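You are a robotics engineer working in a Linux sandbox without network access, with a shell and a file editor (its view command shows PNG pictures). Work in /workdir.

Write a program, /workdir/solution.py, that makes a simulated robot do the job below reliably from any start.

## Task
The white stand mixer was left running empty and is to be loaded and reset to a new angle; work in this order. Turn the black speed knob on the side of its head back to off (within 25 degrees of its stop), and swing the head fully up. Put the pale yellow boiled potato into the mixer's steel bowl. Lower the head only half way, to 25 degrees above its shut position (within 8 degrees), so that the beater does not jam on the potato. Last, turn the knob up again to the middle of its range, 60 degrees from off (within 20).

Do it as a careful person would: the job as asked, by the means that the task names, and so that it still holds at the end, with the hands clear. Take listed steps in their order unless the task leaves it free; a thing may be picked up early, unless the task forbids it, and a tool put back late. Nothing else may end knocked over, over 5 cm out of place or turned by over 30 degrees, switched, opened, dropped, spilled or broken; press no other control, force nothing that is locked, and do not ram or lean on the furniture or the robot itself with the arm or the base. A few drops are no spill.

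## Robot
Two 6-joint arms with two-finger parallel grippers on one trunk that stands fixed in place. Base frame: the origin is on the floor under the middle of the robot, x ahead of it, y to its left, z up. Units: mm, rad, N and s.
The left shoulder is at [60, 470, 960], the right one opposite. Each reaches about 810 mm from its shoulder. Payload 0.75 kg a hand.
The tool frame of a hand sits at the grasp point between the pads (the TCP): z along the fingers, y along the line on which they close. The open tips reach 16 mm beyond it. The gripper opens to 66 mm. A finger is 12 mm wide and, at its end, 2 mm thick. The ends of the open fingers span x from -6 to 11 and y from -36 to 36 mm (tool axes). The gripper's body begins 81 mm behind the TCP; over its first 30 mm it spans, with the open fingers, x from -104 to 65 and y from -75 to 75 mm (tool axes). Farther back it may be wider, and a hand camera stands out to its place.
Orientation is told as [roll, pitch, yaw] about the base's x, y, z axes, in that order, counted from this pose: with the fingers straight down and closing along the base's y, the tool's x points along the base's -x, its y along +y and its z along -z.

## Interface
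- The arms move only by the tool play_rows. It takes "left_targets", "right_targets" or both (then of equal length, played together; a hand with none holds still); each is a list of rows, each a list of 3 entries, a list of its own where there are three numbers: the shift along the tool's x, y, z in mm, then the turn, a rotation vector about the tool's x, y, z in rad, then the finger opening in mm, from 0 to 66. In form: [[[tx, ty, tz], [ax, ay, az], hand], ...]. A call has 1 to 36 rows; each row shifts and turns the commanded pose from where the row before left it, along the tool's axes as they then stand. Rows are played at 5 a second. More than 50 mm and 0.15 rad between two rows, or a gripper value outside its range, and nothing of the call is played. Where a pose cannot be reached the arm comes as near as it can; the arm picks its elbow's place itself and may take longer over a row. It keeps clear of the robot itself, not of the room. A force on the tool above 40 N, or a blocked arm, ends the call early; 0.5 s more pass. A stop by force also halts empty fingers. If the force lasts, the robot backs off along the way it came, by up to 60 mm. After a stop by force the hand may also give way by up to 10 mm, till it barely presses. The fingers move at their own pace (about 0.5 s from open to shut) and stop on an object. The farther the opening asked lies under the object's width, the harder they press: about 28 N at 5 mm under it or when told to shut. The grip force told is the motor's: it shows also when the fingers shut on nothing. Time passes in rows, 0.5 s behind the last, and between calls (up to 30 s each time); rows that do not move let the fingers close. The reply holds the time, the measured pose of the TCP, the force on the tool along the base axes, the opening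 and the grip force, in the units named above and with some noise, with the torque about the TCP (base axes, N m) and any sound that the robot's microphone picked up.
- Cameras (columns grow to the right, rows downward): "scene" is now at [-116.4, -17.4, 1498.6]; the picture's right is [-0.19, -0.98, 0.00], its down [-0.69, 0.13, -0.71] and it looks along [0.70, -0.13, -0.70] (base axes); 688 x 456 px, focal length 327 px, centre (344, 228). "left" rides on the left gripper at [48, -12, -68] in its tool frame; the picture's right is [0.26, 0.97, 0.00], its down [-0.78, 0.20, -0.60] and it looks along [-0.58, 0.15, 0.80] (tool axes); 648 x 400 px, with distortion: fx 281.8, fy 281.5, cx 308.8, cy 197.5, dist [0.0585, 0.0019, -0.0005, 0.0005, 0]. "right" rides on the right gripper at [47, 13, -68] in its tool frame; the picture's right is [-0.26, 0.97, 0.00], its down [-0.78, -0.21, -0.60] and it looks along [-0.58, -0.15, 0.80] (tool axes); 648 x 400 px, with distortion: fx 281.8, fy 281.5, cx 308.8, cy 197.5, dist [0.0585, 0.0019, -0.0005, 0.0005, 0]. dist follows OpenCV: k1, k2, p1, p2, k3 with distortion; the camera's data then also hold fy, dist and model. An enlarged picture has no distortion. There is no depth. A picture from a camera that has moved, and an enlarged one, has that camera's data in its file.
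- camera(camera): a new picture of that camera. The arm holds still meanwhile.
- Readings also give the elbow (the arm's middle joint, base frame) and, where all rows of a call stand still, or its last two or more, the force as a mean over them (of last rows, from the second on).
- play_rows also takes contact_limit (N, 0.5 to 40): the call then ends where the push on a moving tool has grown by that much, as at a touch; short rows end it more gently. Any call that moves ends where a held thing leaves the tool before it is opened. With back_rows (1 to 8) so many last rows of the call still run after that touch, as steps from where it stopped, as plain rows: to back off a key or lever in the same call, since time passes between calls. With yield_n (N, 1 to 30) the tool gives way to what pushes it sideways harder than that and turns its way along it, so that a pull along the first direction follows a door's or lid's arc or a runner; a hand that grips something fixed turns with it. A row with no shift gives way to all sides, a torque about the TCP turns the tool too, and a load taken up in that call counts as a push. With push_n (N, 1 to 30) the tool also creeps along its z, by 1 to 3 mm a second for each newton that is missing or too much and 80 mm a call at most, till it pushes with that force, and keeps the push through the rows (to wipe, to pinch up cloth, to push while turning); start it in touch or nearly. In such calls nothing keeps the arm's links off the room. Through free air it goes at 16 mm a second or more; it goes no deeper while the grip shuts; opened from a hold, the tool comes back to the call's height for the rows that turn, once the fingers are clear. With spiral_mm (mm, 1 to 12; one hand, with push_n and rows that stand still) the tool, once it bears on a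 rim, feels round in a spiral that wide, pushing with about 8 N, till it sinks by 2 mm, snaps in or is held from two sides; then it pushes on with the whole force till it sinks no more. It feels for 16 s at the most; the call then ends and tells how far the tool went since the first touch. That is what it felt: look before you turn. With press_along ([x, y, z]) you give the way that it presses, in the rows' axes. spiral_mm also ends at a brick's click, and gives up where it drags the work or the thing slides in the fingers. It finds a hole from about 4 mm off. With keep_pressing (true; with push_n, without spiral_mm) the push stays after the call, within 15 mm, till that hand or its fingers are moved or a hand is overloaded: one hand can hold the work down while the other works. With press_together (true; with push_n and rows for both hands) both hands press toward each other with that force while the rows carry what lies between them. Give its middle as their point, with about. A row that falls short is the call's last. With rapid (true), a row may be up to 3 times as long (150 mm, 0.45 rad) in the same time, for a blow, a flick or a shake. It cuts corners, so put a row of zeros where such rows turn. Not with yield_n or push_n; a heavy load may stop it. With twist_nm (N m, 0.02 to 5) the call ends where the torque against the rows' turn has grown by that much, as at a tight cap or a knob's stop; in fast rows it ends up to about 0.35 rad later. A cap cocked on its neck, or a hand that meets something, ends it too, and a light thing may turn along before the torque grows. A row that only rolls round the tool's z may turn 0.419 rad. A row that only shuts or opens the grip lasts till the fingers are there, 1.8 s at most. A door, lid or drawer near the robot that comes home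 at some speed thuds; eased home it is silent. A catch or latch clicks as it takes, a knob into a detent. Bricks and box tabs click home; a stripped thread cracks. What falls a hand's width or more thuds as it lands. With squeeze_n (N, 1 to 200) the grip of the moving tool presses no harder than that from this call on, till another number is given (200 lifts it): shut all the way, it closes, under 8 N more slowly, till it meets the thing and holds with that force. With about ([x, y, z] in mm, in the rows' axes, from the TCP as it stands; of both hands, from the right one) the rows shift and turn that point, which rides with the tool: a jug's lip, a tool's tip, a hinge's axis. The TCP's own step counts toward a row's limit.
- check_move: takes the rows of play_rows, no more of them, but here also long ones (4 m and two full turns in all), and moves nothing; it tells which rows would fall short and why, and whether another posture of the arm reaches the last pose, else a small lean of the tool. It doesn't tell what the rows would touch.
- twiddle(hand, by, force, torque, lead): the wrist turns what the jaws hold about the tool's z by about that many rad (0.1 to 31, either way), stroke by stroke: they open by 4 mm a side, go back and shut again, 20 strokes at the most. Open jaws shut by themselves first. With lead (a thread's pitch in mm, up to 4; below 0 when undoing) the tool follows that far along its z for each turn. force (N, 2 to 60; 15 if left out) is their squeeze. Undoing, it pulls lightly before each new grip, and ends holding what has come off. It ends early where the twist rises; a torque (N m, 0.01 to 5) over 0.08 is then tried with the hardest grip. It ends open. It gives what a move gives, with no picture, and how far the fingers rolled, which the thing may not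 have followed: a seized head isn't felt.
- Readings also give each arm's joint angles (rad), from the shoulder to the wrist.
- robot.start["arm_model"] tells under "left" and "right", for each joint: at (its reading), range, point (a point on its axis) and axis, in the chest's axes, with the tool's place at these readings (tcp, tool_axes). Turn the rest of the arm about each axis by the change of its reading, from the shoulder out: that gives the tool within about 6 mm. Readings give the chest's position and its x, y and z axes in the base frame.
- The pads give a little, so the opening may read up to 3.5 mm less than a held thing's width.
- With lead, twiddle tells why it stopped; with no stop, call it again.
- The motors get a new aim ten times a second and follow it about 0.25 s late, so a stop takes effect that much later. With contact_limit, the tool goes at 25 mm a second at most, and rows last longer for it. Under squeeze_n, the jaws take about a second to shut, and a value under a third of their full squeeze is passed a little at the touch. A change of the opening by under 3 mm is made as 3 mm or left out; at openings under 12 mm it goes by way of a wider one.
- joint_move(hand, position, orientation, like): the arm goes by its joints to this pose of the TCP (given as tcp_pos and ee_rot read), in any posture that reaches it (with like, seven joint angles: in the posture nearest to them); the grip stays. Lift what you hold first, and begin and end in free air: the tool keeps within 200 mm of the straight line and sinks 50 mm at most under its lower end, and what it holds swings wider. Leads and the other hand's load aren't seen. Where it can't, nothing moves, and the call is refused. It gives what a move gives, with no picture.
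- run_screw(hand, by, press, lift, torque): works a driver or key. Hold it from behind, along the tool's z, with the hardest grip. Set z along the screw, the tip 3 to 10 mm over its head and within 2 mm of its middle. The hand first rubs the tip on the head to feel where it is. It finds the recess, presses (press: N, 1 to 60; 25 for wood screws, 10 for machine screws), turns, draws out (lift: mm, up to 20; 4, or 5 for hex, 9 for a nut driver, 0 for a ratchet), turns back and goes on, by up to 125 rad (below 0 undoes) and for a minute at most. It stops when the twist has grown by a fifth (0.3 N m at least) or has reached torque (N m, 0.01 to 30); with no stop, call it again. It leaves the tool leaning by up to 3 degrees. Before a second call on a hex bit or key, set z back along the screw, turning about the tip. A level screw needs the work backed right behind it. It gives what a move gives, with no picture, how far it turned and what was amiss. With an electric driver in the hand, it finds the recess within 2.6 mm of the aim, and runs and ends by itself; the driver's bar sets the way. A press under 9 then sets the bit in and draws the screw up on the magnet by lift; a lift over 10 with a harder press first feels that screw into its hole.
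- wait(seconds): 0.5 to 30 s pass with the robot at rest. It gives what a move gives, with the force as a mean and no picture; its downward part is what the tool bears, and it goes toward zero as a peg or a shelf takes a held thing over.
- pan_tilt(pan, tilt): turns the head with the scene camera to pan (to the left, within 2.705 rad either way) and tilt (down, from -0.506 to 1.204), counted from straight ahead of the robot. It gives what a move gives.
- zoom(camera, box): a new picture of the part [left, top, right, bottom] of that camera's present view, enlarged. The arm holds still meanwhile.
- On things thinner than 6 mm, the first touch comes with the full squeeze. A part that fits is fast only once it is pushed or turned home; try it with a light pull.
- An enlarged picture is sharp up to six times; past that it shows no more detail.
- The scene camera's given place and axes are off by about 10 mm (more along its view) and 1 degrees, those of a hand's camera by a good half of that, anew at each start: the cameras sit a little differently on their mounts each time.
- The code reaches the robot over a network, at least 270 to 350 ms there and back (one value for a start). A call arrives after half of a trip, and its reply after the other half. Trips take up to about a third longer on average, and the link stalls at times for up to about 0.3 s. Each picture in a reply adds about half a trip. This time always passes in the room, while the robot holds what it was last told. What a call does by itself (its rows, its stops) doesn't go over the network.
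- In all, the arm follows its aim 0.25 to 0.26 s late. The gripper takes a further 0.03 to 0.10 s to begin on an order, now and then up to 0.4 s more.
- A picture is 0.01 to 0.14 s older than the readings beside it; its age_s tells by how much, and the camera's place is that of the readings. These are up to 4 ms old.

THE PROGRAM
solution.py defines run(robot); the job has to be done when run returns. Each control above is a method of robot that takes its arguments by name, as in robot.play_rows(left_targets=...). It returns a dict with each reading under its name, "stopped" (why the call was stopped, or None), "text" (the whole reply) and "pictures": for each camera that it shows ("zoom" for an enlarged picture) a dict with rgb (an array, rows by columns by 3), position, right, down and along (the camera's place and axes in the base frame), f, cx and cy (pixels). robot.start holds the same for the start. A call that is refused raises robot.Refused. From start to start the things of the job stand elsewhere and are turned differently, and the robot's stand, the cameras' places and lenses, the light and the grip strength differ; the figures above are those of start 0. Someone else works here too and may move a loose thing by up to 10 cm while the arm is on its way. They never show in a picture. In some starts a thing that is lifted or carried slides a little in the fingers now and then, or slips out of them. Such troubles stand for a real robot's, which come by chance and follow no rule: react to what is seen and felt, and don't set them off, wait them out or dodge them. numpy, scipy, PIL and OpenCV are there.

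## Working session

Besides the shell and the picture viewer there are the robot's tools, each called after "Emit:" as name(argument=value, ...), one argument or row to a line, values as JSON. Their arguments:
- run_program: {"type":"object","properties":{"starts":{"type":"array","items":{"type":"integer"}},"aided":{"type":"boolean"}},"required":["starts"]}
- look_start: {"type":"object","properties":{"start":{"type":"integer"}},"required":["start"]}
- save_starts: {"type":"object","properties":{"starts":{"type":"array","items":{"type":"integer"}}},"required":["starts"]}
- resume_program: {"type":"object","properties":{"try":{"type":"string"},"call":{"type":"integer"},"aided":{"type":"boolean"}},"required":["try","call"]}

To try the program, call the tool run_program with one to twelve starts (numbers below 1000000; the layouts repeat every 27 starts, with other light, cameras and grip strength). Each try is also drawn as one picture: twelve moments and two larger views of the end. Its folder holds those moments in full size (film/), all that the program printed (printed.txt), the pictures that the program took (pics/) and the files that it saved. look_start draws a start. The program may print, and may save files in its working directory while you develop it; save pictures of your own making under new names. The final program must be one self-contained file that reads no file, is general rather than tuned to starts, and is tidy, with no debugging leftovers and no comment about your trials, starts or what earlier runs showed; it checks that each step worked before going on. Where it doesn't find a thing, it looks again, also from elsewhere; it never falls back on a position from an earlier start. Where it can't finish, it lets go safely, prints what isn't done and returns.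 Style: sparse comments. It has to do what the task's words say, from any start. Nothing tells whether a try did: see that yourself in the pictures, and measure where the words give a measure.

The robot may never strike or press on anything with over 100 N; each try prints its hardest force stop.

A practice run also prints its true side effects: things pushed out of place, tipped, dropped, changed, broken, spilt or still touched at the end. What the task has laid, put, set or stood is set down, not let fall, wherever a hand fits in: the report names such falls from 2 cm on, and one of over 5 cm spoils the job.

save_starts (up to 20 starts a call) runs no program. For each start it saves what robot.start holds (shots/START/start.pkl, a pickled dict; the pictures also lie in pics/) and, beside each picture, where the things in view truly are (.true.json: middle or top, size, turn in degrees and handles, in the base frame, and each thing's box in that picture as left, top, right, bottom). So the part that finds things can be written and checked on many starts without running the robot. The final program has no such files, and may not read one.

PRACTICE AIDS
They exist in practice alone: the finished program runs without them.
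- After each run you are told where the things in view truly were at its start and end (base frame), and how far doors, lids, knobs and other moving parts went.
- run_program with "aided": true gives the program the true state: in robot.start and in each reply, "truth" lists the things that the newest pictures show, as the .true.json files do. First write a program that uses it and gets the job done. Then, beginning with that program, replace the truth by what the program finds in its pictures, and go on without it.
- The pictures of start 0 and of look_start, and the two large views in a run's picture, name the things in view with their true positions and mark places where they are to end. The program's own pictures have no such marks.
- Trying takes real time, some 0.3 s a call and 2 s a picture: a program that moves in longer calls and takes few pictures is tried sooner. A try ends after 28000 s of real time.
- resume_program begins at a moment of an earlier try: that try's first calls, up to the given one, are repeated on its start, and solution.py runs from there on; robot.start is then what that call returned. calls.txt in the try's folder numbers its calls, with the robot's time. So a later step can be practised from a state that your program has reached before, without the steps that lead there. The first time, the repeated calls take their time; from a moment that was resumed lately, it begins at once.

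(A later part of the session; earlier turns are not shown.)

Emit:
run_program(
  starts=[249,250,251,252,253,254,255,256,257,258,259,260],
)

```text
start 249: the program ran to its end; ended at 293 s after 144 calls; force stops 1, the hardest at 40 N; side effects: none; picture: runs/056_start249/film.png
truly, at the start (base frame, mm): stand mixer speed dial middle [539.0, -232.0, 1048.0], turned to 60.0 degrees (shut 0.0, open 120.0); stand mixer head middle [538.0, -128.0, 1046.0], turned to -0.0 degrees (shut 0.0, open 50.0); boiled potato middle [682.0, 145.0, 781.0], turned 128.0 degrees; mixer bowl middle [468.0, -84.0, 876.0], turned -135.0 degrees
truly, at the end (base frame, mm): stand mixer speed dial middle [557.0, -250.0, 1063.0], turned to 60.0 degrees (shut 0.0, open 120.0); stand mixer head middle [560.0, -150.0, 1090.0], turned to 23.1 degrees (shut 0.0, open 50.0); boiled potato middle [492.0, -57.0, 831.0], turned 29.0 degrees; mixer bowl middle [468.0, -84.0, 876.0], turned -135.0 degrees; stand mixer beater middle [464.0, -54.0, 980.0], turned to 16489.7 degrees (shut 0.0, open 180.0); stand mixer middle [530.0, -120.0, 872.0], turned -135.0 degrees
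truly, parts that move: stand mixer speed dial turns from 0 (shut) to 120 (open) degrees: 60 at the start, -0 to 61.3 on the way, 60 at the end; stand mixer head turns from 0 (shut) to 50 (open) degrees: -0 at the start, -0 to 50 on the way, 23.1 at the end; stand mixer beater turns from 0 (shut) to 180 (open) degrees: 7157.4 at the start, 7157.4 to 16489.7 on the way, 16489.7 at the end
Done.

start 250: the program ran to its end; ended at 318 s after 159 calls; force stops 0; side effects: none; picture: runs/056_start250/film.png
truly, at the start (base frame, mm): stand mixer speed dial middle [539.0, -232.0, 1048.0], turned to 60.0 degrees (shut 0.0, open 120.0); stand mixer head middle [538.0, -128.0, 1046.0], turned to -0.0 degrees (shut 0.0, open 50.0); boiled potato middle [686.0, 219.0, 781.0], turned -106.0 degrees; mixer bowl middle [468.0, -84.0, 876.0], turned -135.0 degrees
truly, at the end (base frame, mm): stand mixer speed dial middle [558.0, -250.0, 1063.0], turned to 60.3 degrees (shut 0.0, open 120.0); stand mixer head middle [560.0, -150.0, 1091.0], turned to 23.4 degrees (shut 0.0, open 50.0); boiled potato middle [504.0, -60.0, 829.0], turned 9.0 degrees; mixer bowl middle [469.0, -82.0, 876.0], turned -136.0 degrees; stand mixer beater middle [465.0, -54.0, 981.0], turned to 16626.5 degrees (shut 0.0, open 180.0); stand mixer middle [530.0, -120.0, 872.0], turned -135.0 degrees
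truly, parts that move: stand mixer speed dial turns from 0 (shut) to 120 (open) degrees: 60 at the start, 0 to 60.7 on the way, 60.3 at the end; stand mixer head turns from 0 (shut) to 50 (open) degrees: -0 at the start, -0 to 50 on the way, 23.4 at the end; stand mixer beater turns from 0 (shut) to 180 (open) degrees: 7449 at the start, 7449 to 16626.5 on the way, 16626.5 at the end
Trying to put the potato into the bowl: the potato is not where it was
Done.

start 251: the program ran to its end; ended at 316 s after 189 calls; force stops 0; side effects: boiled1 on the floor; picture: runs/056_start251/film.png
truly, at the start (base frame, mm): stand mixer speed dial middle [539.0, -232.0, 1048.0], turned to 60.0 degrees (shut 0.0, open 120.0); stand mixer head middle [538.0, -128.0, 1046.0], turned to -0.0 degrees (shut 0.0, open 50.0); boiled potato middle [654.0, 217.0, 781.0], turned -76.0 degrees; mixer bowl middle [468.0, -84.0, 876.0], turned -135.0 degrees
truly, at the end (base frame, mm): stand mixer speed dial middle [582.0, -275.0, 1066.0], turned to 0.0 degrees (shut 0.0, open 120.0); stand mixer head middle [599.0, -188.0, 1122.0], turned to 50.0 degrees (shut 0.0, open 50.0); mixer bowl middle [468.0, -84.0, 876.0], turned -135.0 degrees; stand mixer beater middle [478.0, -68.0, 1084.0], turned to 12125.9 degrees (shut 0.0, open 180.0); stand mixer middle [530.0, -120.0, 872.0], turned -135.0 degrees
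truly, parts that move: stand mixer speed dial turns from 0 (shut) to 120 (open) degrees: 60 at the start, -0 to 60.1 on the way, 0 at the end; stand mixer head turns from 0 (shut) to 50 (open) degrees: -0 at the start, -0 to 50 on the way, 50 at the end; stand mixer beater turns from 0 (shut) to 180 (open) degrees: 7413 at the start, 7413 to 12125.9 on the way, 12125.9 at the end
Trying to put the potato into the bowl: the potato slipped out
Trying to put the potato into the bowl: the potato is not in sight
Trying to put the potato into the bowl: the potato is not in sight
Trying to put the potato into the bowl: the potato is not in sight
Trying to put the potato into the bowl: the potato is not in sight
Trying to put the potato into the bowl: the potato is not in sight
Trying to put the potato into the bowl: the potato is not in sight
Trying to put the potato into the bowl: the potato is not in sight
Not done: put the potato into the bowl, lower the head half way, turn the knob to its middle, see that the head has stayed

start 252: the program ran to its end; ended at 294 s after 143 calls; force stops 1, the hardest at 40 N; side effects: none; picture: runs/056_start252/film.png
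truly, at the start (base frame, mm): stand mixer speed dial middle [539.0, -232.0, 1048.0], turned to 60.0 degrees (shut 0.0, open 120.0); stand mixer head middle [538.0, -128.0, 1046.0], turned to -0.0 degrees (shut 0.0, open 50.0); boiled potato middle [684.0, 209.0, 781.0], turned 170.0 degrees; mixer bowl middle [468.0, -84.0, 876.0], turned -135.0 degrees
truly, at the end (base frame, mm): stand mixer speed dial middle [557.0, -250.0, 1063.0], turned to 60.2 degrees (shut 0.0, open 120.0); stand mixer head middle [560.0, -149.0, 1090.0], turned to 22.9 degrees (shut 0.0, open 50.0); boiled potato middle [507.0, -54.0, 832.0], turned 66.0 degrees; mixer bowl middle [468.0, -84.0, 876.0], turned -135.0 degrees; stand mixer beater middle [465.0, -54.0, 979.0], turned to 17029.9 degrees (shut 0.0, open 180.0); stand mixer middle [530.0, -120.0, 872.0], turned -135.0 degrees
truly, parts that move: stand mixer speed dial turns from 0 (shut) to 120 (open) degrees: 60 at the start, -0 to 60.3 on the way, 60.2 at the end; stand mixer head turns from 0 (shut) to 50 (open) degrees: -0 at the start, -0 to 50 on the way, 22.9 at the end; stand mixer beater turns from 0 (shut) to 180 (open) degrees: 7434.6 at the start, 7434.6 to 17029.9 on the way, 17029.9 at the end
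Done.

start 253: the program ran to its end; ended at 286 s after 142 calls; force stops 0; side effects: none; picture: runs/056_start253/film.png
truly, at the start (base frame, mm): stand mixer speed dial middle [504.0, -196.0, 1048.0], turned to 60.0 degrees (shut 0.0, open 120.0); stand mixer head middle [503.0, -92.0, 1046.0], turned to -0.0 degrees (shut 0.0, open 50.0); boiled potato middle [564.0, 197.0, 781.0], turned 46.0 degrees; mixer bowl middle [433.0, -48.0, 876.0], turned -135.0 degrees
truly, at the end (base frame, mm): stand mixer speed dial middle [522.0, -215.0, 1063.0], turned to 60.1 degrees (shut 0.0, open 120.0); stand mixer head middle [525.0, -115.0, 1090.0], turned to 23.3 degrees (shut 0.0, open 50.0); boiled potato middle [439.0, -48.0, 829.0], turned 12.0 degrees; mixer bowl middle [433.0, -48.0, 876.0], turned -135.0 degrees; stand mixer beater middle [429.0, -19.0, 981.0], turned to 16403.3 degrees (shut 0.0, open 180.0); stand mixer middle [495.0, -85.0, 872.0], turned -135.0 degrees
truly, parts that move: stand mixer speed dial turns from 0 (shut) to 120 (open) degrees: 60 at the start, -0 to 61.2 on the way, 60.1 at the end; stand mixer head turns from 0 (shut) to 50 (open) degrees: -0 at the start, -0 to 50 on the way, 23.3 at the end; stand mixer beater turns from 0 (shut) to 180 (open) degrees: 7452.6 at the start, 7452.6 to 16403.3 on the way, 16403.3 at the end
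Done.

start 254: the program ran to its end; ended at 282 s after 143 calls; force stops 0; side effects: none; picture: runs/056_start254/film.png
truly, at the start (base frame, mm): stand mixer speed dial middle [539.0, -232.0, 1048.0], turned to 60.0 degrees (shut 0.0, open 120.0); stand mixer head middle [538.0, -128.0, 1046.0], turned to -0.0 degrees (shut 0.0, open 50.0); boiled potato middle [626.0, 182.0, 781.0], turned -24.0 degrees; mixer bowl middle [468.0, -84.0, 876.0], turned -135.0 degrees
truly, at the end (base frame, mm): stand mixer speed dial middle [557.0, -250.0, 1063.0], turned to 60.3 degrees (shut 0.0, open 120.0); stand mixer head middle [560.0, -149.0, 1090.0], turned to 22.8 degrees (shut 0.0, open 50.0); boiled potato middle [507.0, -56.0, 832.0], turned -106.0 degrees; mixer bowl middle [468.0, -84.0, 876.0], turned -135.0 degrees; stand mixer beater middle [465.0, -55.0, 979.0], turned to 15913.7 degrees (shut 0.0, open 180.0); stand mixer middle [530.0, -120.0, 872.0], turned -135.0 degrees
truly, parts that move: stand mixer speed dial turns from 0 (shut) to 120 (open) degrees: 60 at the start, -0 to 60.9 on the way, 60.3 at the end; stand mixer head turns from 0 (shut) to 50 (open) degrees: -0 at the start, -0 to 50 on the way, 22.8 at the end; stand mixer beater turns from 0 (shut) to 180 (open) degrees: 7193.4 at the start, 7193.4 to 15913.7 on the way, 15913.7 at the end
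Done.

start 255: the program ran to its end; ended at 296 s after 143 calls; force stops 0; side effects: none; picture: runs/056_start255/film.png
truly, at the start (base frame, mm): stand mixer speed dial middle [539.0, -232.0, 1048.0], turned to 60.0 degrees (shut 0.0, open 120.0); stand mixer head middle [538.0, -128.0, 1046.0], turned to -0.0 degrees (shut 0.0, open 50.0); boiled potato middle [657.0, 183.0, 781.0], turned -155.0 degrees; mixer bowl middle [468.0, -84.0, 876.0], turned -135.0 degrees
truly, at the end (base frame, mm): stand mixer speed dial middle [559.0, -252.0, 1064.0], turned to 59.8 degrees (shut 0.0, open 120.0); stand mixer head middle [562.0, -152.0, 1093.0], turned to 24.7 degrees (shut 0.0, open 50.0); boiled potato middle [508.0, -64.0, 831.0], turned 48.0 degrees; mixer bowl middle [468.0, -84.0, 876.0], turned -135.0 degrees; stand mixer beater middle [464.0, -54.0, 986.0], turned to 16651.7 degrees (shut 0.0, open 180.0); stand mixer middle [530.0, -120.0, 872.0], turned -135.0 degrees
truly, parts that move: stand mixer speed dial turns from 0 (shut) to 120 (open) degrees: 60 at the start, 0 to 60.2 on the way, 59.8 at the end; stand mixer head turns from 0 (shut) to 50 (open) degrees: -0 at the start, -0 to 50 on the way, 24.7 at the end; stand mixer beater turns from 0 (shut) to 180 (open) degrees: 6995.4 at the start, 6995.4 to 16651.7 on the way, 16651.7 at the end
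Done.

start 256: the program ran to its end; ended at 314 s after 154 calls; force stops 0; side effects: none; picture: runs/056_start256/film.png
truly, at the start (base frame, mm): stand mixer speed dial middle [539.0, -232.0, 1048.0], turned to 60.0 degrees (shut 0.0, open 120.0); stand mixer head middle [538.0, -128.0, 1046.0], turned to -0.0 degrees (shut 0.0, open 50.0); boiled potato middle [646.0, 221.0, 781.0], turned 53.0 degrees; mixer bowl middle [468.0, -84.0, 876.0], turned -135.0 degrees
truly, at the end (base frame, mm): stand mixer speed dial middle [557.0, -250.0, 1063.0], turned to 60.1 degrees (shut 0.0, open 120.0); stand mixer head middle [560.0, -149.0, 1089.0], turned to 22.7 degrees (shut 0.0, open 50.0); boiled potato middle [489.0, -80.0, 829.0], turned 19.0 degrees; mixer bowl middle [470.0, -80.0, 876.0], turned -135.0 degrees; stand mixer beater middle [465.0, -54.0, 978.0], turned to 17436.5 degrees (shut 0.0, open 180.0); stand mixer middle [530.0, -120.0, 872.0], turned -135.0 degrees
truly, parts that move: stand mixer speed dial turns from 0 (shut) to 120 (open) degrees: 60 at the start, -0 to 61.2 on the way, 60.1 at the end; stand mixer head turns from 0 (shut) to 50 (open) degrees: -0 at the start, -0 to 50 on the way, 22.7 at the end; stand mixer beater turns from 0 (shut) to 180 (open) degrees: 7269 at the start, 7269 to 17436.5 on the way, 17436.5 at the end
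Done.

start 257: the program ran to its end; ended at 323 s after 160 calls; force stops 1, the hardest at 40 N; side effects: none; picture: runs/056_start257/film.png
truly, at the start (base frame, mm): stand mixer speed dial middle [539.0, -161.0, 1048.0], turned to 60.0 degrees (shut 0.0, open 120.0); stand mixer head middle [538.0, -57.0, 1046.0], turned to -0.0 degrees (shut 0.0, open 50.0); boiled potato middle [689.0, 279.0, 781.0], turned -46.0 degrees; mixer bowl middle [468.0, -13.0, 876.0], turned -135.0 degrees
truly, at the end (base frame, mm): stand mixer speed dial middle [557.0, -179.0, 1063.0], turned to 60.3 degrees (shut 0.0, open 120.0); stand mixer head middle [559.0, -78.0, 1089.0], turned to 22.6 degrees (shut 0.0, open 50.0); boiled potato middle [504.0, 10.0, 828.0], turned -79.0 degrees; mixer bowl middle [468.0, -13.0, 876.0], turned -135.0 degrees; stand mixer beater middle [465.0, 16.0, 978.0], turned to 15942.5 degrees (shut 0.0, open 180.0); stand mixer middle [530.0, -50.0, 872.0], turned -135.0 degrees
truly, parts that move: stand mixer speed dial turns from 0 (shut) to 120 (open) degrees: 60 at the start, -0 to 60.8 on the way, 60.3 at the end; stand mixer head turns from 0 (shut) to 50 (open) degrees: -0 at the start, -0 to 49.8 on the way, 22.6 at the end; stand mixer beater turns from 0 (shut) to 180 (open) degrees: 6873 at the start, 6873 to 15942.5 on the way, 15942.5 at the end
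Done.

start 258: the program ran to its end; ended at 408 s after 201 calls; force stops 1, the hardest at 40 N; side effects: none; picture: runs/056_start258/film.png
truly, at the start (base frame, mm): stand mixer speed dial middle [539.0, -161.0, 1048.0], turned to 60.0 degrees (shut 0.0, open 120.0); stand mixer head middle [538.0, -57.0, 1046.0], turned to -0.0 degrees (shut 0.0, open 50.0); boiled potato middle [633.0, 279.0, 781.0], turned 42.0 degrees; mixer bowl middle [468.0, -13.0, 876.0], turned -135.0 degrees
truly, at the end (base frame, mm): stand mixer speed dial middle [559.0, -181.0, 1064.0], turned to 59.9 degrees (shut 0.0, open 120.0); stand mixer head middle [563.0, -82.0, 1094.0], turned to 25.4 degrees (shut 0.0, open 50.0); boiled potato middle [474.0, -12.0, 828.0], turned 85.0 degrees; mixer bowl middle [468.0, -13.0, 876.0], turned -135.0 degrees; stand mixer beater middle [464.0, 17.0, 989.0], turned to 16417.6 degrees (shut 0.0, open 180.0); stand mixer middle [530.0, -50.0, 872.0], turned -135.0 degrees
truly, parts that move: stand mixer speed dial turns from 0 (shut) to 120 (open) degrees: 60 at the start, -0 to 62.1 on the way, 59.9 at the end; stand mixer head turns from 0 (shut) to 50 (open) degrees: -0 at the start, -0 to 50 on the way, 25.4 at the end; stand mixer beater turns from 0 (shut) to 180 (open) degrees: 7189.8 at the start, 7189.8 to 16417.6 on the way, 16417.6 at the end
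Trying to put the potato into the bowl: the potato slipped out
Done.

start 259: the program ran to its end; ended at 291 s after 146 calls; force stops 0; side effects: none; picture: runs/056_start259/film.png
truly, at the start (base frame, mm): stand mixer speed dial middle [504.0, -196.0, 1048.0], turned to 60.0 degrees (shut 0.0, open 120.0); stand mixer head middle [503.0, -92.0, 1046.0], turned to -0.0 degrees (shut 0.0, open 50.0); boiled potato middle [619.0, 236.0, 781.0], turned -23.0 degrees; mixer bowl middle [433.0, -48.0, 876.0], turned -135.0 degrees
truly, at the end (base frame, mm): stand mixer speed dial middle [523.0, -216.0, 1064.0], turned to 60.2 degrees (shut 0.0, open 120.0); stand mixer head middle [526.0, -116.0, 1092.0], turned to 24.1 degrees (shut 0.0, open 50.0); boiled potato middle [469.0, -17.0, 832.0], turned -102.0 degrees; mixer bowl middle [433.0, -48.0, 876.0], turned -135.0 degrees; stand mixer beater middle [429.0, -19.0, 984.0], turned to 16018.1 degrees (shut 0.0, open 180.0); stand mixer middle [495.0, -85.0, 872.0], turned -135.0 degrees
truly, parts that move: stand mixer speed dial turns from 0 (shut) to 120 (open) degrees: 60 at the start, -0 to 60.9 on the way, 60.2 at the end; stand mixer head turns from 0 (shut) to 50 (open) degrees: -0 at the start, -0 to 50 on the way, 24.1 at the end; stand mixer beater turns from 0 (shut) to 180 (open) degrees: 6819 at the start, 6819 to 16018.1 on the way, 16018.1 at the end
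Done.

start 260: the program ran to its end; ended at 282 s after 141 calls; force stops 0; side effects: none; picture: runs/056_start260/film.png
truly, at the start (base frame, mm): stand mixer speed dial middle [539.0, -232.0, 1048.0], turned to 60.0 degrees (shut 0.0, open 120.0); stand mixer head middle [538.0, -128.0, 1046.0], turned to -0.0 degrees (shut 0.0, open 50.0); boiled potato middle [554.0, 130.0, 781.0], turned -135.0 degrees; mixer bowl middle [468.0, -84.0, 876.0], turned -135.0 degrees
truly, at the end (base frame, mm): stand mixer speed dial middle [560.0, -253.0, 1064.0], turned to 60.3 degrees (shut 0.0, open 120.0); stand mixer head middle [563.0, -153.0, 1094.0], turned to 25.8 degrees (shut 0.0, open 50.0); boiled potato middle [503.0, -57.0, 830.0], turned 58.0 degrees; mixer bowl middle [468.0, -83.0, 876.0], turned -135.0 degrees; stand mixer beater middle [464.0, -54.0, 991.0], turned to 16158.5 degrees (shut 0.0, open 180.0); stand mixer middle [530.0, -120.0, 872.0], turned -135.0 degrees
truly, parts that move: stand mixer speed dial turns from 0 (shut) to 120 (open) degrees: 60 at the start, 0 to 60.6 on the way, 60.3 at the end; stand mixer head turns from 0 (shut) to 50 (open) degrees: -0 at the start, -0 to 50 on the way, 25.8 at the end; stand mixer beater turns from 0 (shut) to 180 (open) degrees: 7161 at the start, 7161 to 16158.5 on the way, 16158.5 at the end
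Done.
```

View /workdir/runs/056_start251/film.png

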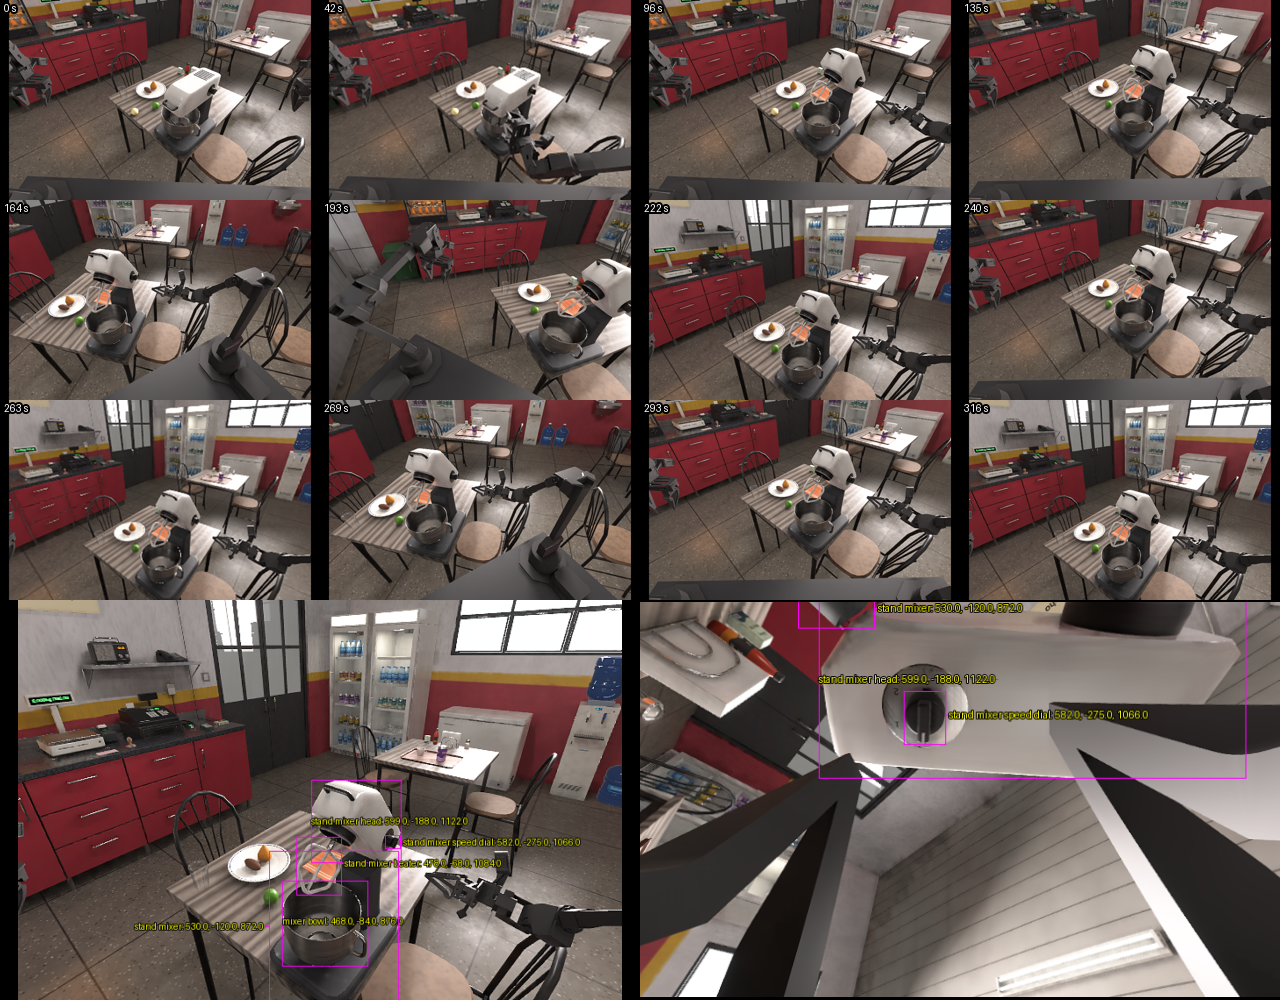

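```bash
cd /workdir && sed -n 44,72p runs/056_start251/calls.txt | tr '\n' ';'; ls runs/056_start251/pics | grep png | sed -n 10,24p | tr '\n' ' '; ls runs/056_start251/film
```

```text
44 89.9 s play_rows;45 93.5 s play_rows;46 94.0 s camera;47 94.5 s zoom;48 95.5 s camera;49 99.9 s play_rows;50 100.2 s camera;51 103.8 s play_rows;52 104.1 s camera;53 106.6 s play_rows;54 108.1 s play_rows;55 109.3 s play_rows;56 109.7 s camera;57 112.4 s play_rows;58 116.1 s play_rows;59 119.0 s play_rows;60 122.8 s play_rows;61 124.8 s play_rows;62 127.5 s play_rows;63 131.0 s play_rows;64 131.3 s camera;65 131.8 s zoom;66 132.4 s camera;67 134.3 s pan_tilt;68 134.7 s camera;69 137.1 s pan_tilt;70 137.4 s camera;71 139.7 s pan_tilt;72 140.1 s camera;027_right.png 030_right.png 060_scene.png 061_zoom.png 062_scene.png 064_left.png 067_left.png 072_left.png 083_scene.png 084_zoom.png 085_scene.png 087_scene.png 089_scene.png 091_scene.png 093_scene.png 00_0s.png
01_42s.png
02_96s.png
03_135s.png
04_164s.png
05_193s.png
06_222s.png
07_240s.png
08_263s.png
09_269s.png
10_293s.png
11_316s.png
```

```bash
cd /workdir; ls; wc -l src/*.py solution.py; cat runs/056_start251/printed.txt; sed -n 50,70p runs/056_start251/calls.txt | cut -c1-220
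```

```text
__pycache__
dev
mk.sh
pics
runs
shots
solution.py
src
start0
tmp
   145 src/a_geom.py
    72 src/b_model.py
   202 src/c_view.py
    76 src/c_wpotato.py
   196 src/d_arm.py
   381 src/e_job.py
  1072 solution.py
  2144 total
Trying to put the potato into the bowl: the potato slipped out
Trying to put the potato into the bowl: the potato is not in sight
Trying to put the potato into the bowl: the potato is not in sight
Trying to put the potato into the bowl: the potato is not in sight
Trying to put the potato into the bowl: the potato is not in sight
Trying to put the potato into the bowl: the potato is not in sight
Trying to put the potato into the bowl: the potato is not in sight
Trying to put the potato into the bowl: the potato is not in sight
Not done: put the potato into the bowl, lower the head half way, turn the knob to its middle, see that the head has stayed
50 100.2 s camera
51 103.8 s play_rows
52 104.1 s camera
53 106.6 s play_rows
54 108.1 s play_rows
55 109.3 s play_rows
56 109.7 s camera
57 112.4 s play_rows
58 116.1 s play_rows
59 119.0 s play_rows
60 122.8 s play_rows
61 124.8 s play_rows
62 127.5 s play_rows
63 131.0 s play_rows
64 131.3 s camera
65 131.8 s zoom
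66 132.4 s camera
67 134.3 s pan_tilt
68 134.7 s camera
69 137.1 s pan_tilt
70 137.4 s camera
```

```bash
cd /workdir; cat src/e_job.py
```

```text
# ---------------------------------------------------------------- grips

def knob_grip(setting, back=0):
    return knob_frame(setting) @ aim((0, 90 + back, 0), -Y, -Z)


def handle_grip(side, back=0):
    offset, way, camera_side = {"left": ((0, -8, 0), (-0.91, 0.42, 0), -Y),
                                "right": ((-2, 22, 0), (-0.47, -0.88, 0), X)}[side]
    return pose(HANDLE + offset) @ lifted(-10 * DEG) @ aim((0, 0, 0), way, camera_side) @ shift(z=-back)


def holding(x, y, z, bearing, tilt, roll):
    """A hand with the potato at x, y, z. Its wrist lies toward bearing and tilt from straight above (degrees)."""
    return (shift(x, y, z) @ turn(bearing * DEG * Z) @ turn(tilt * DEG * Y) @ turn(roll * DEG * Z)
            @ turn(np.pi * X) @ pose(-HOLD))


MEETING = {"left": holding(400, 100, 20, -50, 30, 0), "right": holding(400, 100, 20, 130, 90, 90)}
# The hand only fits between the rim and the raised beater when it comes in flat and then screws itself down.
INTO_BOWL = [holding(*row) for row in (
    (150, 180, 60, 110, 65, 20), (148, 90, 40, 110, 75, 25), (160, 50, 26, 110, 77, 28),
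    (172, 11, 9, 109, 79, 31), (184, -31, 14, 113, 80, 32), (198, -41, -3, 113, 84, 34),
    (208, -45, -27, 117, 79, 48), (215, -46, -53, 121, 70, 56), (221, -51, -78, 122, 59, 60),
    (228, -52, -105, 120, 49, 63), (221, -47, -131, 120, 41, 52), (222, -33, -157, 122, 35, 21))]
HAND_CORNERS = np.vstack([box((-20, 20), (-76, 76), (-75, -100)), box((-25, 32), (-52, 52), (-48,)),
                          box((0,), (-36, 36), (16,)), box((-104, 65), (0,), (-85, -125))])
BESIDE_KNOB = knob_grip(30 * DEG, 130)
WRIST_BENT_UP = {"left": (0.3, 0, 0, 2.4, -1, -1.2, -1), "right": (0.2, 0.1, 0, 2.2, -0.7, -0.9, 1.2)}
FULL_REACH = 840
STRONG_REACH = 600  # farther out than this, a shoulder can't lift the head from shut


# ---------------------------------------------------------------- the job

class Job:
    def __init__(self, robot):
        self.robot, last_reply = robot, dict(robot.start)
        self.left, self.right = Arm(robot, "left", last_reply), Arm(robot, "right", last_reply)
        self.mixer, self.head_angle, self.camera_lean = None, 0.0, 0.0
        self.picked_at, self.misses = None, 0

    def scene_views(self):
        """The head camera's present view, then views in other directions."""
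        for direction in (None, (0, 0.7), (-0.5, 0.7), (0.5, 0.7), (-0.1, 0.45)):
            if direction:
                self.robot.pan_tilt(pan=direction[0], tilt=direction[1])
            yield View(self.robot.camera(camera="scene")["pictures"]["scene"])

    def find_mixer(self):
        for view in self.scene_views():
            found, support = search_mixer(view)
            if support > 0.72:
                self.mixer = upright(found)
                self.measure_head()
                self.head_angle, self.camera_lean = 0.0, self.head_angle  # the shut head is level
                return
        raise Trouble("the mixer is not in sight")

    def get_ready(self):
        arm = self.right
        arm.rest, arm.rest_joints = self.mixer @ BESIDE_KNOB, WRIST_BENT_UP["right"]
        arm.travel(arm.rest, arm.rest_joints)

    def close_ups(self, xs, ys, zs):
        """Enlarged views of a box in the mixer's frame."""
        for view in self.scene_views():
            pixels = view.project(apply(self.mixer, box(xs, ys, zs)))
            if view.shows(pixels.mean(0), 40):
                corners = np.clip([pixels.min(0), pixels.max(0)], 0, view.size).astype(int).ravel()
                yield View(self.robot.zoom(camera="scene", box=corners.tolist())["pictures"]["zoom"])

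    def measure_head(self):
        for view in self.close_ups((-110, 310), (-70, 70), (-20, 290)):
            head, support = fit_head(view, self.mixer)
            if support > 0.6:
                self.head_angle, self.mixer = np.arcsin(head[2, 0]) - self.camera_lean, upright(head)
                return
        raise Trouble("the mixer's head is not in sight")

    def sight(self, arm, solids, frame, about, station, doubt, least=0.5):
        """Take a hand to a station in a frame and measure that frame from there, or from beside it."""
        for aside in (0, 20, -20):
            arm.reach(frame @ station @ shift(y=aside, z=-abs(aside)), within=8, stride=25)
            view = arm.look()
            found, support = locate(view, solids, frame, about, doubt + abs(aside))
            if support > least:
                return found, view
        raise Trouble("the hand's camera does not find the mixer")

    def set_knob(self, goal):
        arm, expected = self.right, self.mixer @ lifted(self.head_angle)
        setting, about = KNOB_MIDDLE - goal, KNOB + 70 * Y
        try:
            head, _ = self.sight(arm, HEAD, arm.offset @ expected, about, knob_grip(setting, 100), 55)
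            for _ in range(4):
                head, view = self.sight(arm, HEAD, head, about, knob_grip(setting, 40), 15)
                setting = fin_angle(view, head)
                if abs(setting - goal) < 8 * DEG:
                    arm.offset = pose(apply(head, about) - apply(expected, about))
                    return
                arm.reach(head @ knob_grip(setting), stride=8)
                if 22 < arm.grip(0, squeeze_n=200) < 37:
                    past_stop = 3 * DEG if goal == 0 else 0
                    arm.move(arm.tool @ turn((goal - past_stop - setting) * Z), twist=0.08)
                    setting = goal
                arm.grip(OPEN)
            raise Trouble("the knob does not follow")
        finally:
            arm.grip(OPEN, rows=1)
            arm.withdraw(70)

    def raise_head(self):
        """The head is heaviest when shut. Only the right hand reaches the top, but the left one may be nearer."""
        handle = apply(self.mixer, HANDLE)
        left, right = (np.hypot(*(handle - arm.shoulder)[:2]) for arm in (self.left, self.right))
        if self.head_angle < 15 * DEG and right < max(left, STRONG_REACH):
            self.move_head(self.right, HEAD_UP)
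        if self.head_angle < 15 * DEG:
            self.move_head(self.left, 32 * DEG, within=9 * DEG)
        self.set_head(HEAD_UP, 1 * DEG, 2.5 * DEG)

    def set_head(self, goal, wanted, allowed):
        for _ in range(2):
            if self.head_off(goal) > wanted:
                self.move_head(self.right, goal)
        if self.head_off(goal) > allowed:
            raise Trouble(f"the head stands at {self.head_angle / DEG:.0f} degrees")

    def head_off(self, goal):
        return abs(min(self.head_angle, HEAD_UP) - goal)

    def move_head(self, arm, goal, within=0.7 * DEG):
        head = arm.offset @ self.mixer @ lifted(self.head_angle)
        via = self.mixer @ lifted(10 * DEG) @ handle_grip(arm.side, 130)  # keeps the wrist bent
        try:
            arm.travel(via, WRIST_BENT_UP[arm.side])
            head, _ = self.sight(arm, HEAD, head, HANDLE, handle_grip(arm.side, 130), 55)
            head, _ = self.sight(arm, HEAD, head, HANDLE, handle_grip(arm.side, 55), 15, least=0.45)
            arm.grip(50, rows=1)
            arm.reach(head @ handle_grip(arm.side), stride=8)
            if not 6 < arm.grip(0, squeeze_n=200) < 16:
                raise Trouble("the hand missed the handle")
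            self.swing(arm, apply(head, HANDLE), goal, within)
        finally:
            arm.grip(50)
            arm.move(arm.tool @ shift(z=-50), stride=12)
            arm.opening = OPEN
            arm.withdraw(70, via)
            self.measure_head()

    def swing(self, arm, handle, goal, within):
        """Carry the held handle round the hinge. The soft arm lags behind its orders by the load that it bears."""
        head = self.mixer @ lifted(self.head_angle)  # the wrist's angles are too unsure to give the arc's plane
        head = pose(handle - apply(head, HANDLE)) @ head

        def bearing():
            x, _, z = apply(inverse(head), arm.tool[:3, 3])
            return np.arctan2(z, x)

        def advance(step):
            stride = 7 if abs(step) > 4 * DEG else 3
            return arm.move(head @ lifted(step) @ inverse(head) @ arm.tool, stride=stride, yield_n=4)

        zero, reached, lag, stalls = bearing() - self.head_angle, self.head_angle, 0.0, 0
        way = np.sign(goal - reached)
        end = goal + 6 * DEG if goal == HEAD_UP else goal
        while way * (end - reached) > within and lag < 11 * DEG:
            step = np.clip(0.45 * way * (goal - reached), 1.1 * DEG, 7 * DEG)
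            if not advance(way * step):
                return
            gain = way * (bearing() - zero - reached)
            reached, lag = reached + way * gain, lag + step - gain
            stalls = stalls + 1 if way > 0 and reached + lag > HEAD_UP - DEG and gain < 0.7 * step else 0
            if stalls and np.linalg.norm(arm.read("ft_force")) + 8 * stalls > 28:
                break
        advance(-way * np.clip(0.5 * lag, 0, 1.1 * DEG))

    def table_views(self):
        """Views of the table from the head, unless they keep misleading, then from the left hand."""
        if self.misses < 3:
            yield from self.scene_views()
        for y, bearing in ((-200, -20), (-260, 0)):
            self.left.reach(self.mixer @ holding(400, y, 30, bearing, 10, 0), within=15, stride=35)
            yield self.left.look()

    def search_potato(self):
        below_shoulder = np.r_[self.left.shoulder[:2], self.mixer[2, 3] + TABLE_Z + POTATO_RADII[2]]
        for view in self.table_views():
            view.screens = [*view.screens, *(solid.moved(self.mixer) for solid in STAND)]  # the bowl mirrors it
            potato = find_potato(view, below_shoulder, FULL_REACH, 20)
            if potato is not None:
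                return potato, neighbours_of(view, potato)
        raise Trouble("the potato is not in sight")

    def choose_grasp(self, potato, neighbours):
        """Bearing, tilt and roll of a grasp that the arm has room for, clear of other things, across the narrow way."""
        arm, place = self.left, potato[:3, 3]
        toward = arm.bearing_from(place)

        def merit(grasp):
            grip = holding(*place, *grasp)
            room = arm.room_along([grip @ shift(30, 0, -100), grip, shift(z=70) @ grip])
            corners = apply(inverse(self.mixer) @ grip, HAND_CORNERS)
            clear = min(solid.distance(corners).min() for solid in STAND + [BASE])
            others = apply(inverse(grip), place + np.vstack([neighbours, neighbours + 12 * Z]))
            free = min(finger.distance(others).min(initial=15) for finger in finger_solids(OPEN))
            width = np.linalg.norm(grip[:3, 1] @ potato[:3, :3] * POTATO_RADII)
            return (2 * min(room, 0.35) + min(clear, 35) / 50 + free / 20 - 0.06 * width
                    - abs(grasp[0] - toward) / 400 - abs(grasp[1] - 30) / 200)

        return max(((toward + off, tilt, 0) for off in range(-60, 61, 15) for tilt in (20, 30, 40, 50)), key=merit)

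    def spot_potato(self, view, potato, doubt=0):
        leeway = min(30 + 25 * self.misses, 80)  # a miss may also mean that the arm is far off in this posture
        seen = find_potato(view, potato[:3, 3], leeway + doubt, 30, least=0.45)
        if seen is None:
            self.misses += 1
            raise Trouble("the potato is not where it was")
        return seen

    def close_on_potato(self, arm, potato, grip_at):
        """Approach the potato, looking again at each stop, and take it gently."""
        back = 95
        for count in range(7):
            arm.reach(grip_at(potato) @ shift(0.3 * (back - 45), 0, -back), within=4)
            potato = self.spot_potato(arm.look(), potato)
            aside = abs(apply(inverse(arm.tool), potato[:3, 3])[1])
            if back == 45 and aside < 3 + count:
                break
            back = 45 if aside < 15 else 95
        else:
            raise Trouble("the hand does not line up with the potato")
        arm.reach(grip_at(potato), stride=8)
        arm.grip(0, rows=9, squeeze_n=POTATO_SQUEEZE)
        if not arm.holds_potato():
            raise Trouble("the hand missed the potato")
        return potato

    def grip_for(self, potato, grasp):
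        """The chosen grasp; beyond its reach a flat one with the arm stretched, as deep as the fingertips get."""
        arm, place = self.left, potato[:3, 3]
        flat = holding(*place, arm.bearing_from(place), 60, 0)
        grips = [holding(*place, *grasp)] + [flat @ shift(z=-short) for short in range(40)]
        for grip in filter(arm.reaches, grips):
            return grip
        raise Trouble("the potato is out of reach")

    def draw_nearer(self, potato):
        arm, place = self.left, potato[:3, 3]
        bearing, short = arm.bearing_from(place), apply(inverse(arm.tool), place) - HOLD
        arm.move(holding(*apply(pose(place) @ turn(bearing * DEG * Z), (55, 0, 0)), bearing, 45, 0) @ pose(-short),
                 stride=5)
        arm.grip(OPEN)

    def pick_potato(self):
        arm = self.left
        try:
            potato, neighbours = self.search_potato()
            overview = holding(*potato[:3, 3], arm.bearing_from(potato[:3, 3]), 25, 0) @ shift(100, 0, -170)
            arm.reach(overview, within=15, stride=35)
            view = arm.look()
            potato = self.spot_potato(view, potato, 25)
            grasp = self.choose_grasp(potato, np.vstack([neighbours, neighbours_of(view, potato)]))
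            potato = self.close_on_potato(arm, potato, lambda seen: self.grip_for(seen, grasp))
            if apply(inverse(arm.tool), potato[:3, 3])[2] > HOLD[2] + 7:
                self.draw_nearer(potato)
                raise Trouble("only the fingertips reached the potato, so it was drawn nearer")
            self.picked_at = arm.tool
            arm.move(shift(z=70) @ arm.tool, stride=10)
            arm.move(*self.way_to_meeting()[1:], stride=20, twist=0.08)
            if not arm.holds_potato():
                raise Trouble("the potato slipped out")
        finally:
            if not arm.holds_potato():
                arm.grip(OPEN)
                arm.withdraw(80)

    def way_to_meeting(self):
        y = apply(inverse(self.mixer), self.picked_at[:3, 3])[1]
        round_the_beater = holding(400, y / 2, -60, -35, 25, 0)
        return [shift(z=70) @ self.picked_at, self.mixer @ round_the_beater, self.mixer @ MEETING["left"]]

    def hand_over(self, giver, taker):
        grip = self.mixer @ MEETING[taker.side]
        try:
            giver.reach(self.mixer @ MEETING[giver.side], within=15)
            taker.reach(grip @ shift(50, 0, -150), within=10, stride=30)
            potato = self.spot_potato(taker.look(), pose(apply(giver.tool, HOLD)), 50)
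            self.close_on_potato(taker, potato, lambda seen: pose(seen[:3, 3], grip[:3, :3]) @ pose(-HOLD))
        finally:
            empty = giver if taker.holds_potato() else taker
            empty.grip(OPEN)
            empty.withdraw(100)

    def put_in_bowl(self):
        """True if the hand still had the potato at the bowl's floor."""
        arm, parts, way_out = self.right, mixer_parts(HEAD_UP), []
        try:
            mixer, _ = self.sight(arm, parts, arm.offset @ self.mixer, BOWL, INTO_BOWL[0], 35, least=0.7)
            for last, station in zip(INTO_BOWL, INTO_BOWL[1:]):
                if not arm.holds_potato():
                    break
                way_out.insert(0, mixer @ last)
                mixer = arm.foresee(mixer, self.mixer, station)
                arm.reach(mixer @ station, within=4, stride=8, twist=0.05)
                if station[2, 3] > BOWL[2] + 45:
                    found, support = track(arm.look(), parts, mixer, arm.tool[:3, 3])
                    if support > 0.6:
                        mixer = found
                    elif station[1, 3] > 30:
                        raise Trouble("the hand's camera has lost the bowl")
            set_down = arm.holds_potato()
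            arm.grip(max(arm.read("finger_gap") + 13, 54), rows=5)
            return set_down
        finally:
            for target in way_out:
                arm.move(target, stride=8, twist=0.05)
            arm.withdraw(40)

    def potato_in_bowl(self):
        view = next(self.close_ups((106, 306), (-100, 100), (-177, -41)), None)
        return view is not None and yellow_in_bowl(view, self.mixer) > 0.03

    def load_potato(self):
        for arm in (self.left, self.right):
            if arm.opening != OPEN and not arm.holds_potato():
                arm.grip(OPEN)
                arm.withdraw(50)
        if not self.right.holds_potato():
            if not self.left.holds_potato():
                if self.picked_at is not None and self.potato_in_bowl():
                    return
                self.pick_potato()
            self.hand_over(self.left, self.right)
        set_down = self.put_in_bowl()
        self.right.grip(OPEN, rows=1)
        if not (self.potato_in_bowl() or set_down):
            raise Trouble("the potato is not seen in the bowl")

    def put_potato_back(self):
        if self.right.holds_potato():
            self.hand_over(self.right, self.left)
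        if self.left.holds_potato():
            self.left.move(*self.way_to_meeting()[::-1], stride=20, twist=0.08)
            self.left.move(shift(z=3) @ self.picked_at, stride=8)
            self.left.grip(OPEN)
            self.left.withdraw(80)

    def check_head(self):
        self.measure_head()
        if self.head_off(HEAD_HALF) > 7.5 * DEG:
            raise Trouble(f"the head stands at {self.head_angle / DEG:.0f} degrees")


def attempt(robot, name, step, tries):
    for _ in range(tries):
        try:
            step()
            return True
        except (Trouble, robot.Refused) as trouble:
            print(f"Trying to {name}: {trouble}")
    return False


def run(robot):
    job = Job(robot)
    steps = [("find the mixer", job.find_mixer, 2),
             ("bring the right hand up", job.get_ready, 2),
             ("turn the knob off", lambda: job.set_knob(0), 3),
             ("swing the head up", job.raise_head, 3),
             ("put the potato into the bowl", job.load_potato, 8),
             ("lower the head half way", lambda: job.set_head(HEAD_HALF, 4 * DEG, 6 * DEG), 3),
             ("turn the knob to its middle", lambda: job.set_knob(KNOB_MIDDLE), 3),
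             ("see that the head has stayed", job.check_head, 2)]
    for i, step in enumerate(steps):
        if not attempt(robot, *step):
            attempt(robot, "put the potato back", job.put_potato_back, 3)
            print("Not done:", ", ".join(name for name, _, _ in steps[i:]))
            return
    print("Done.")
```

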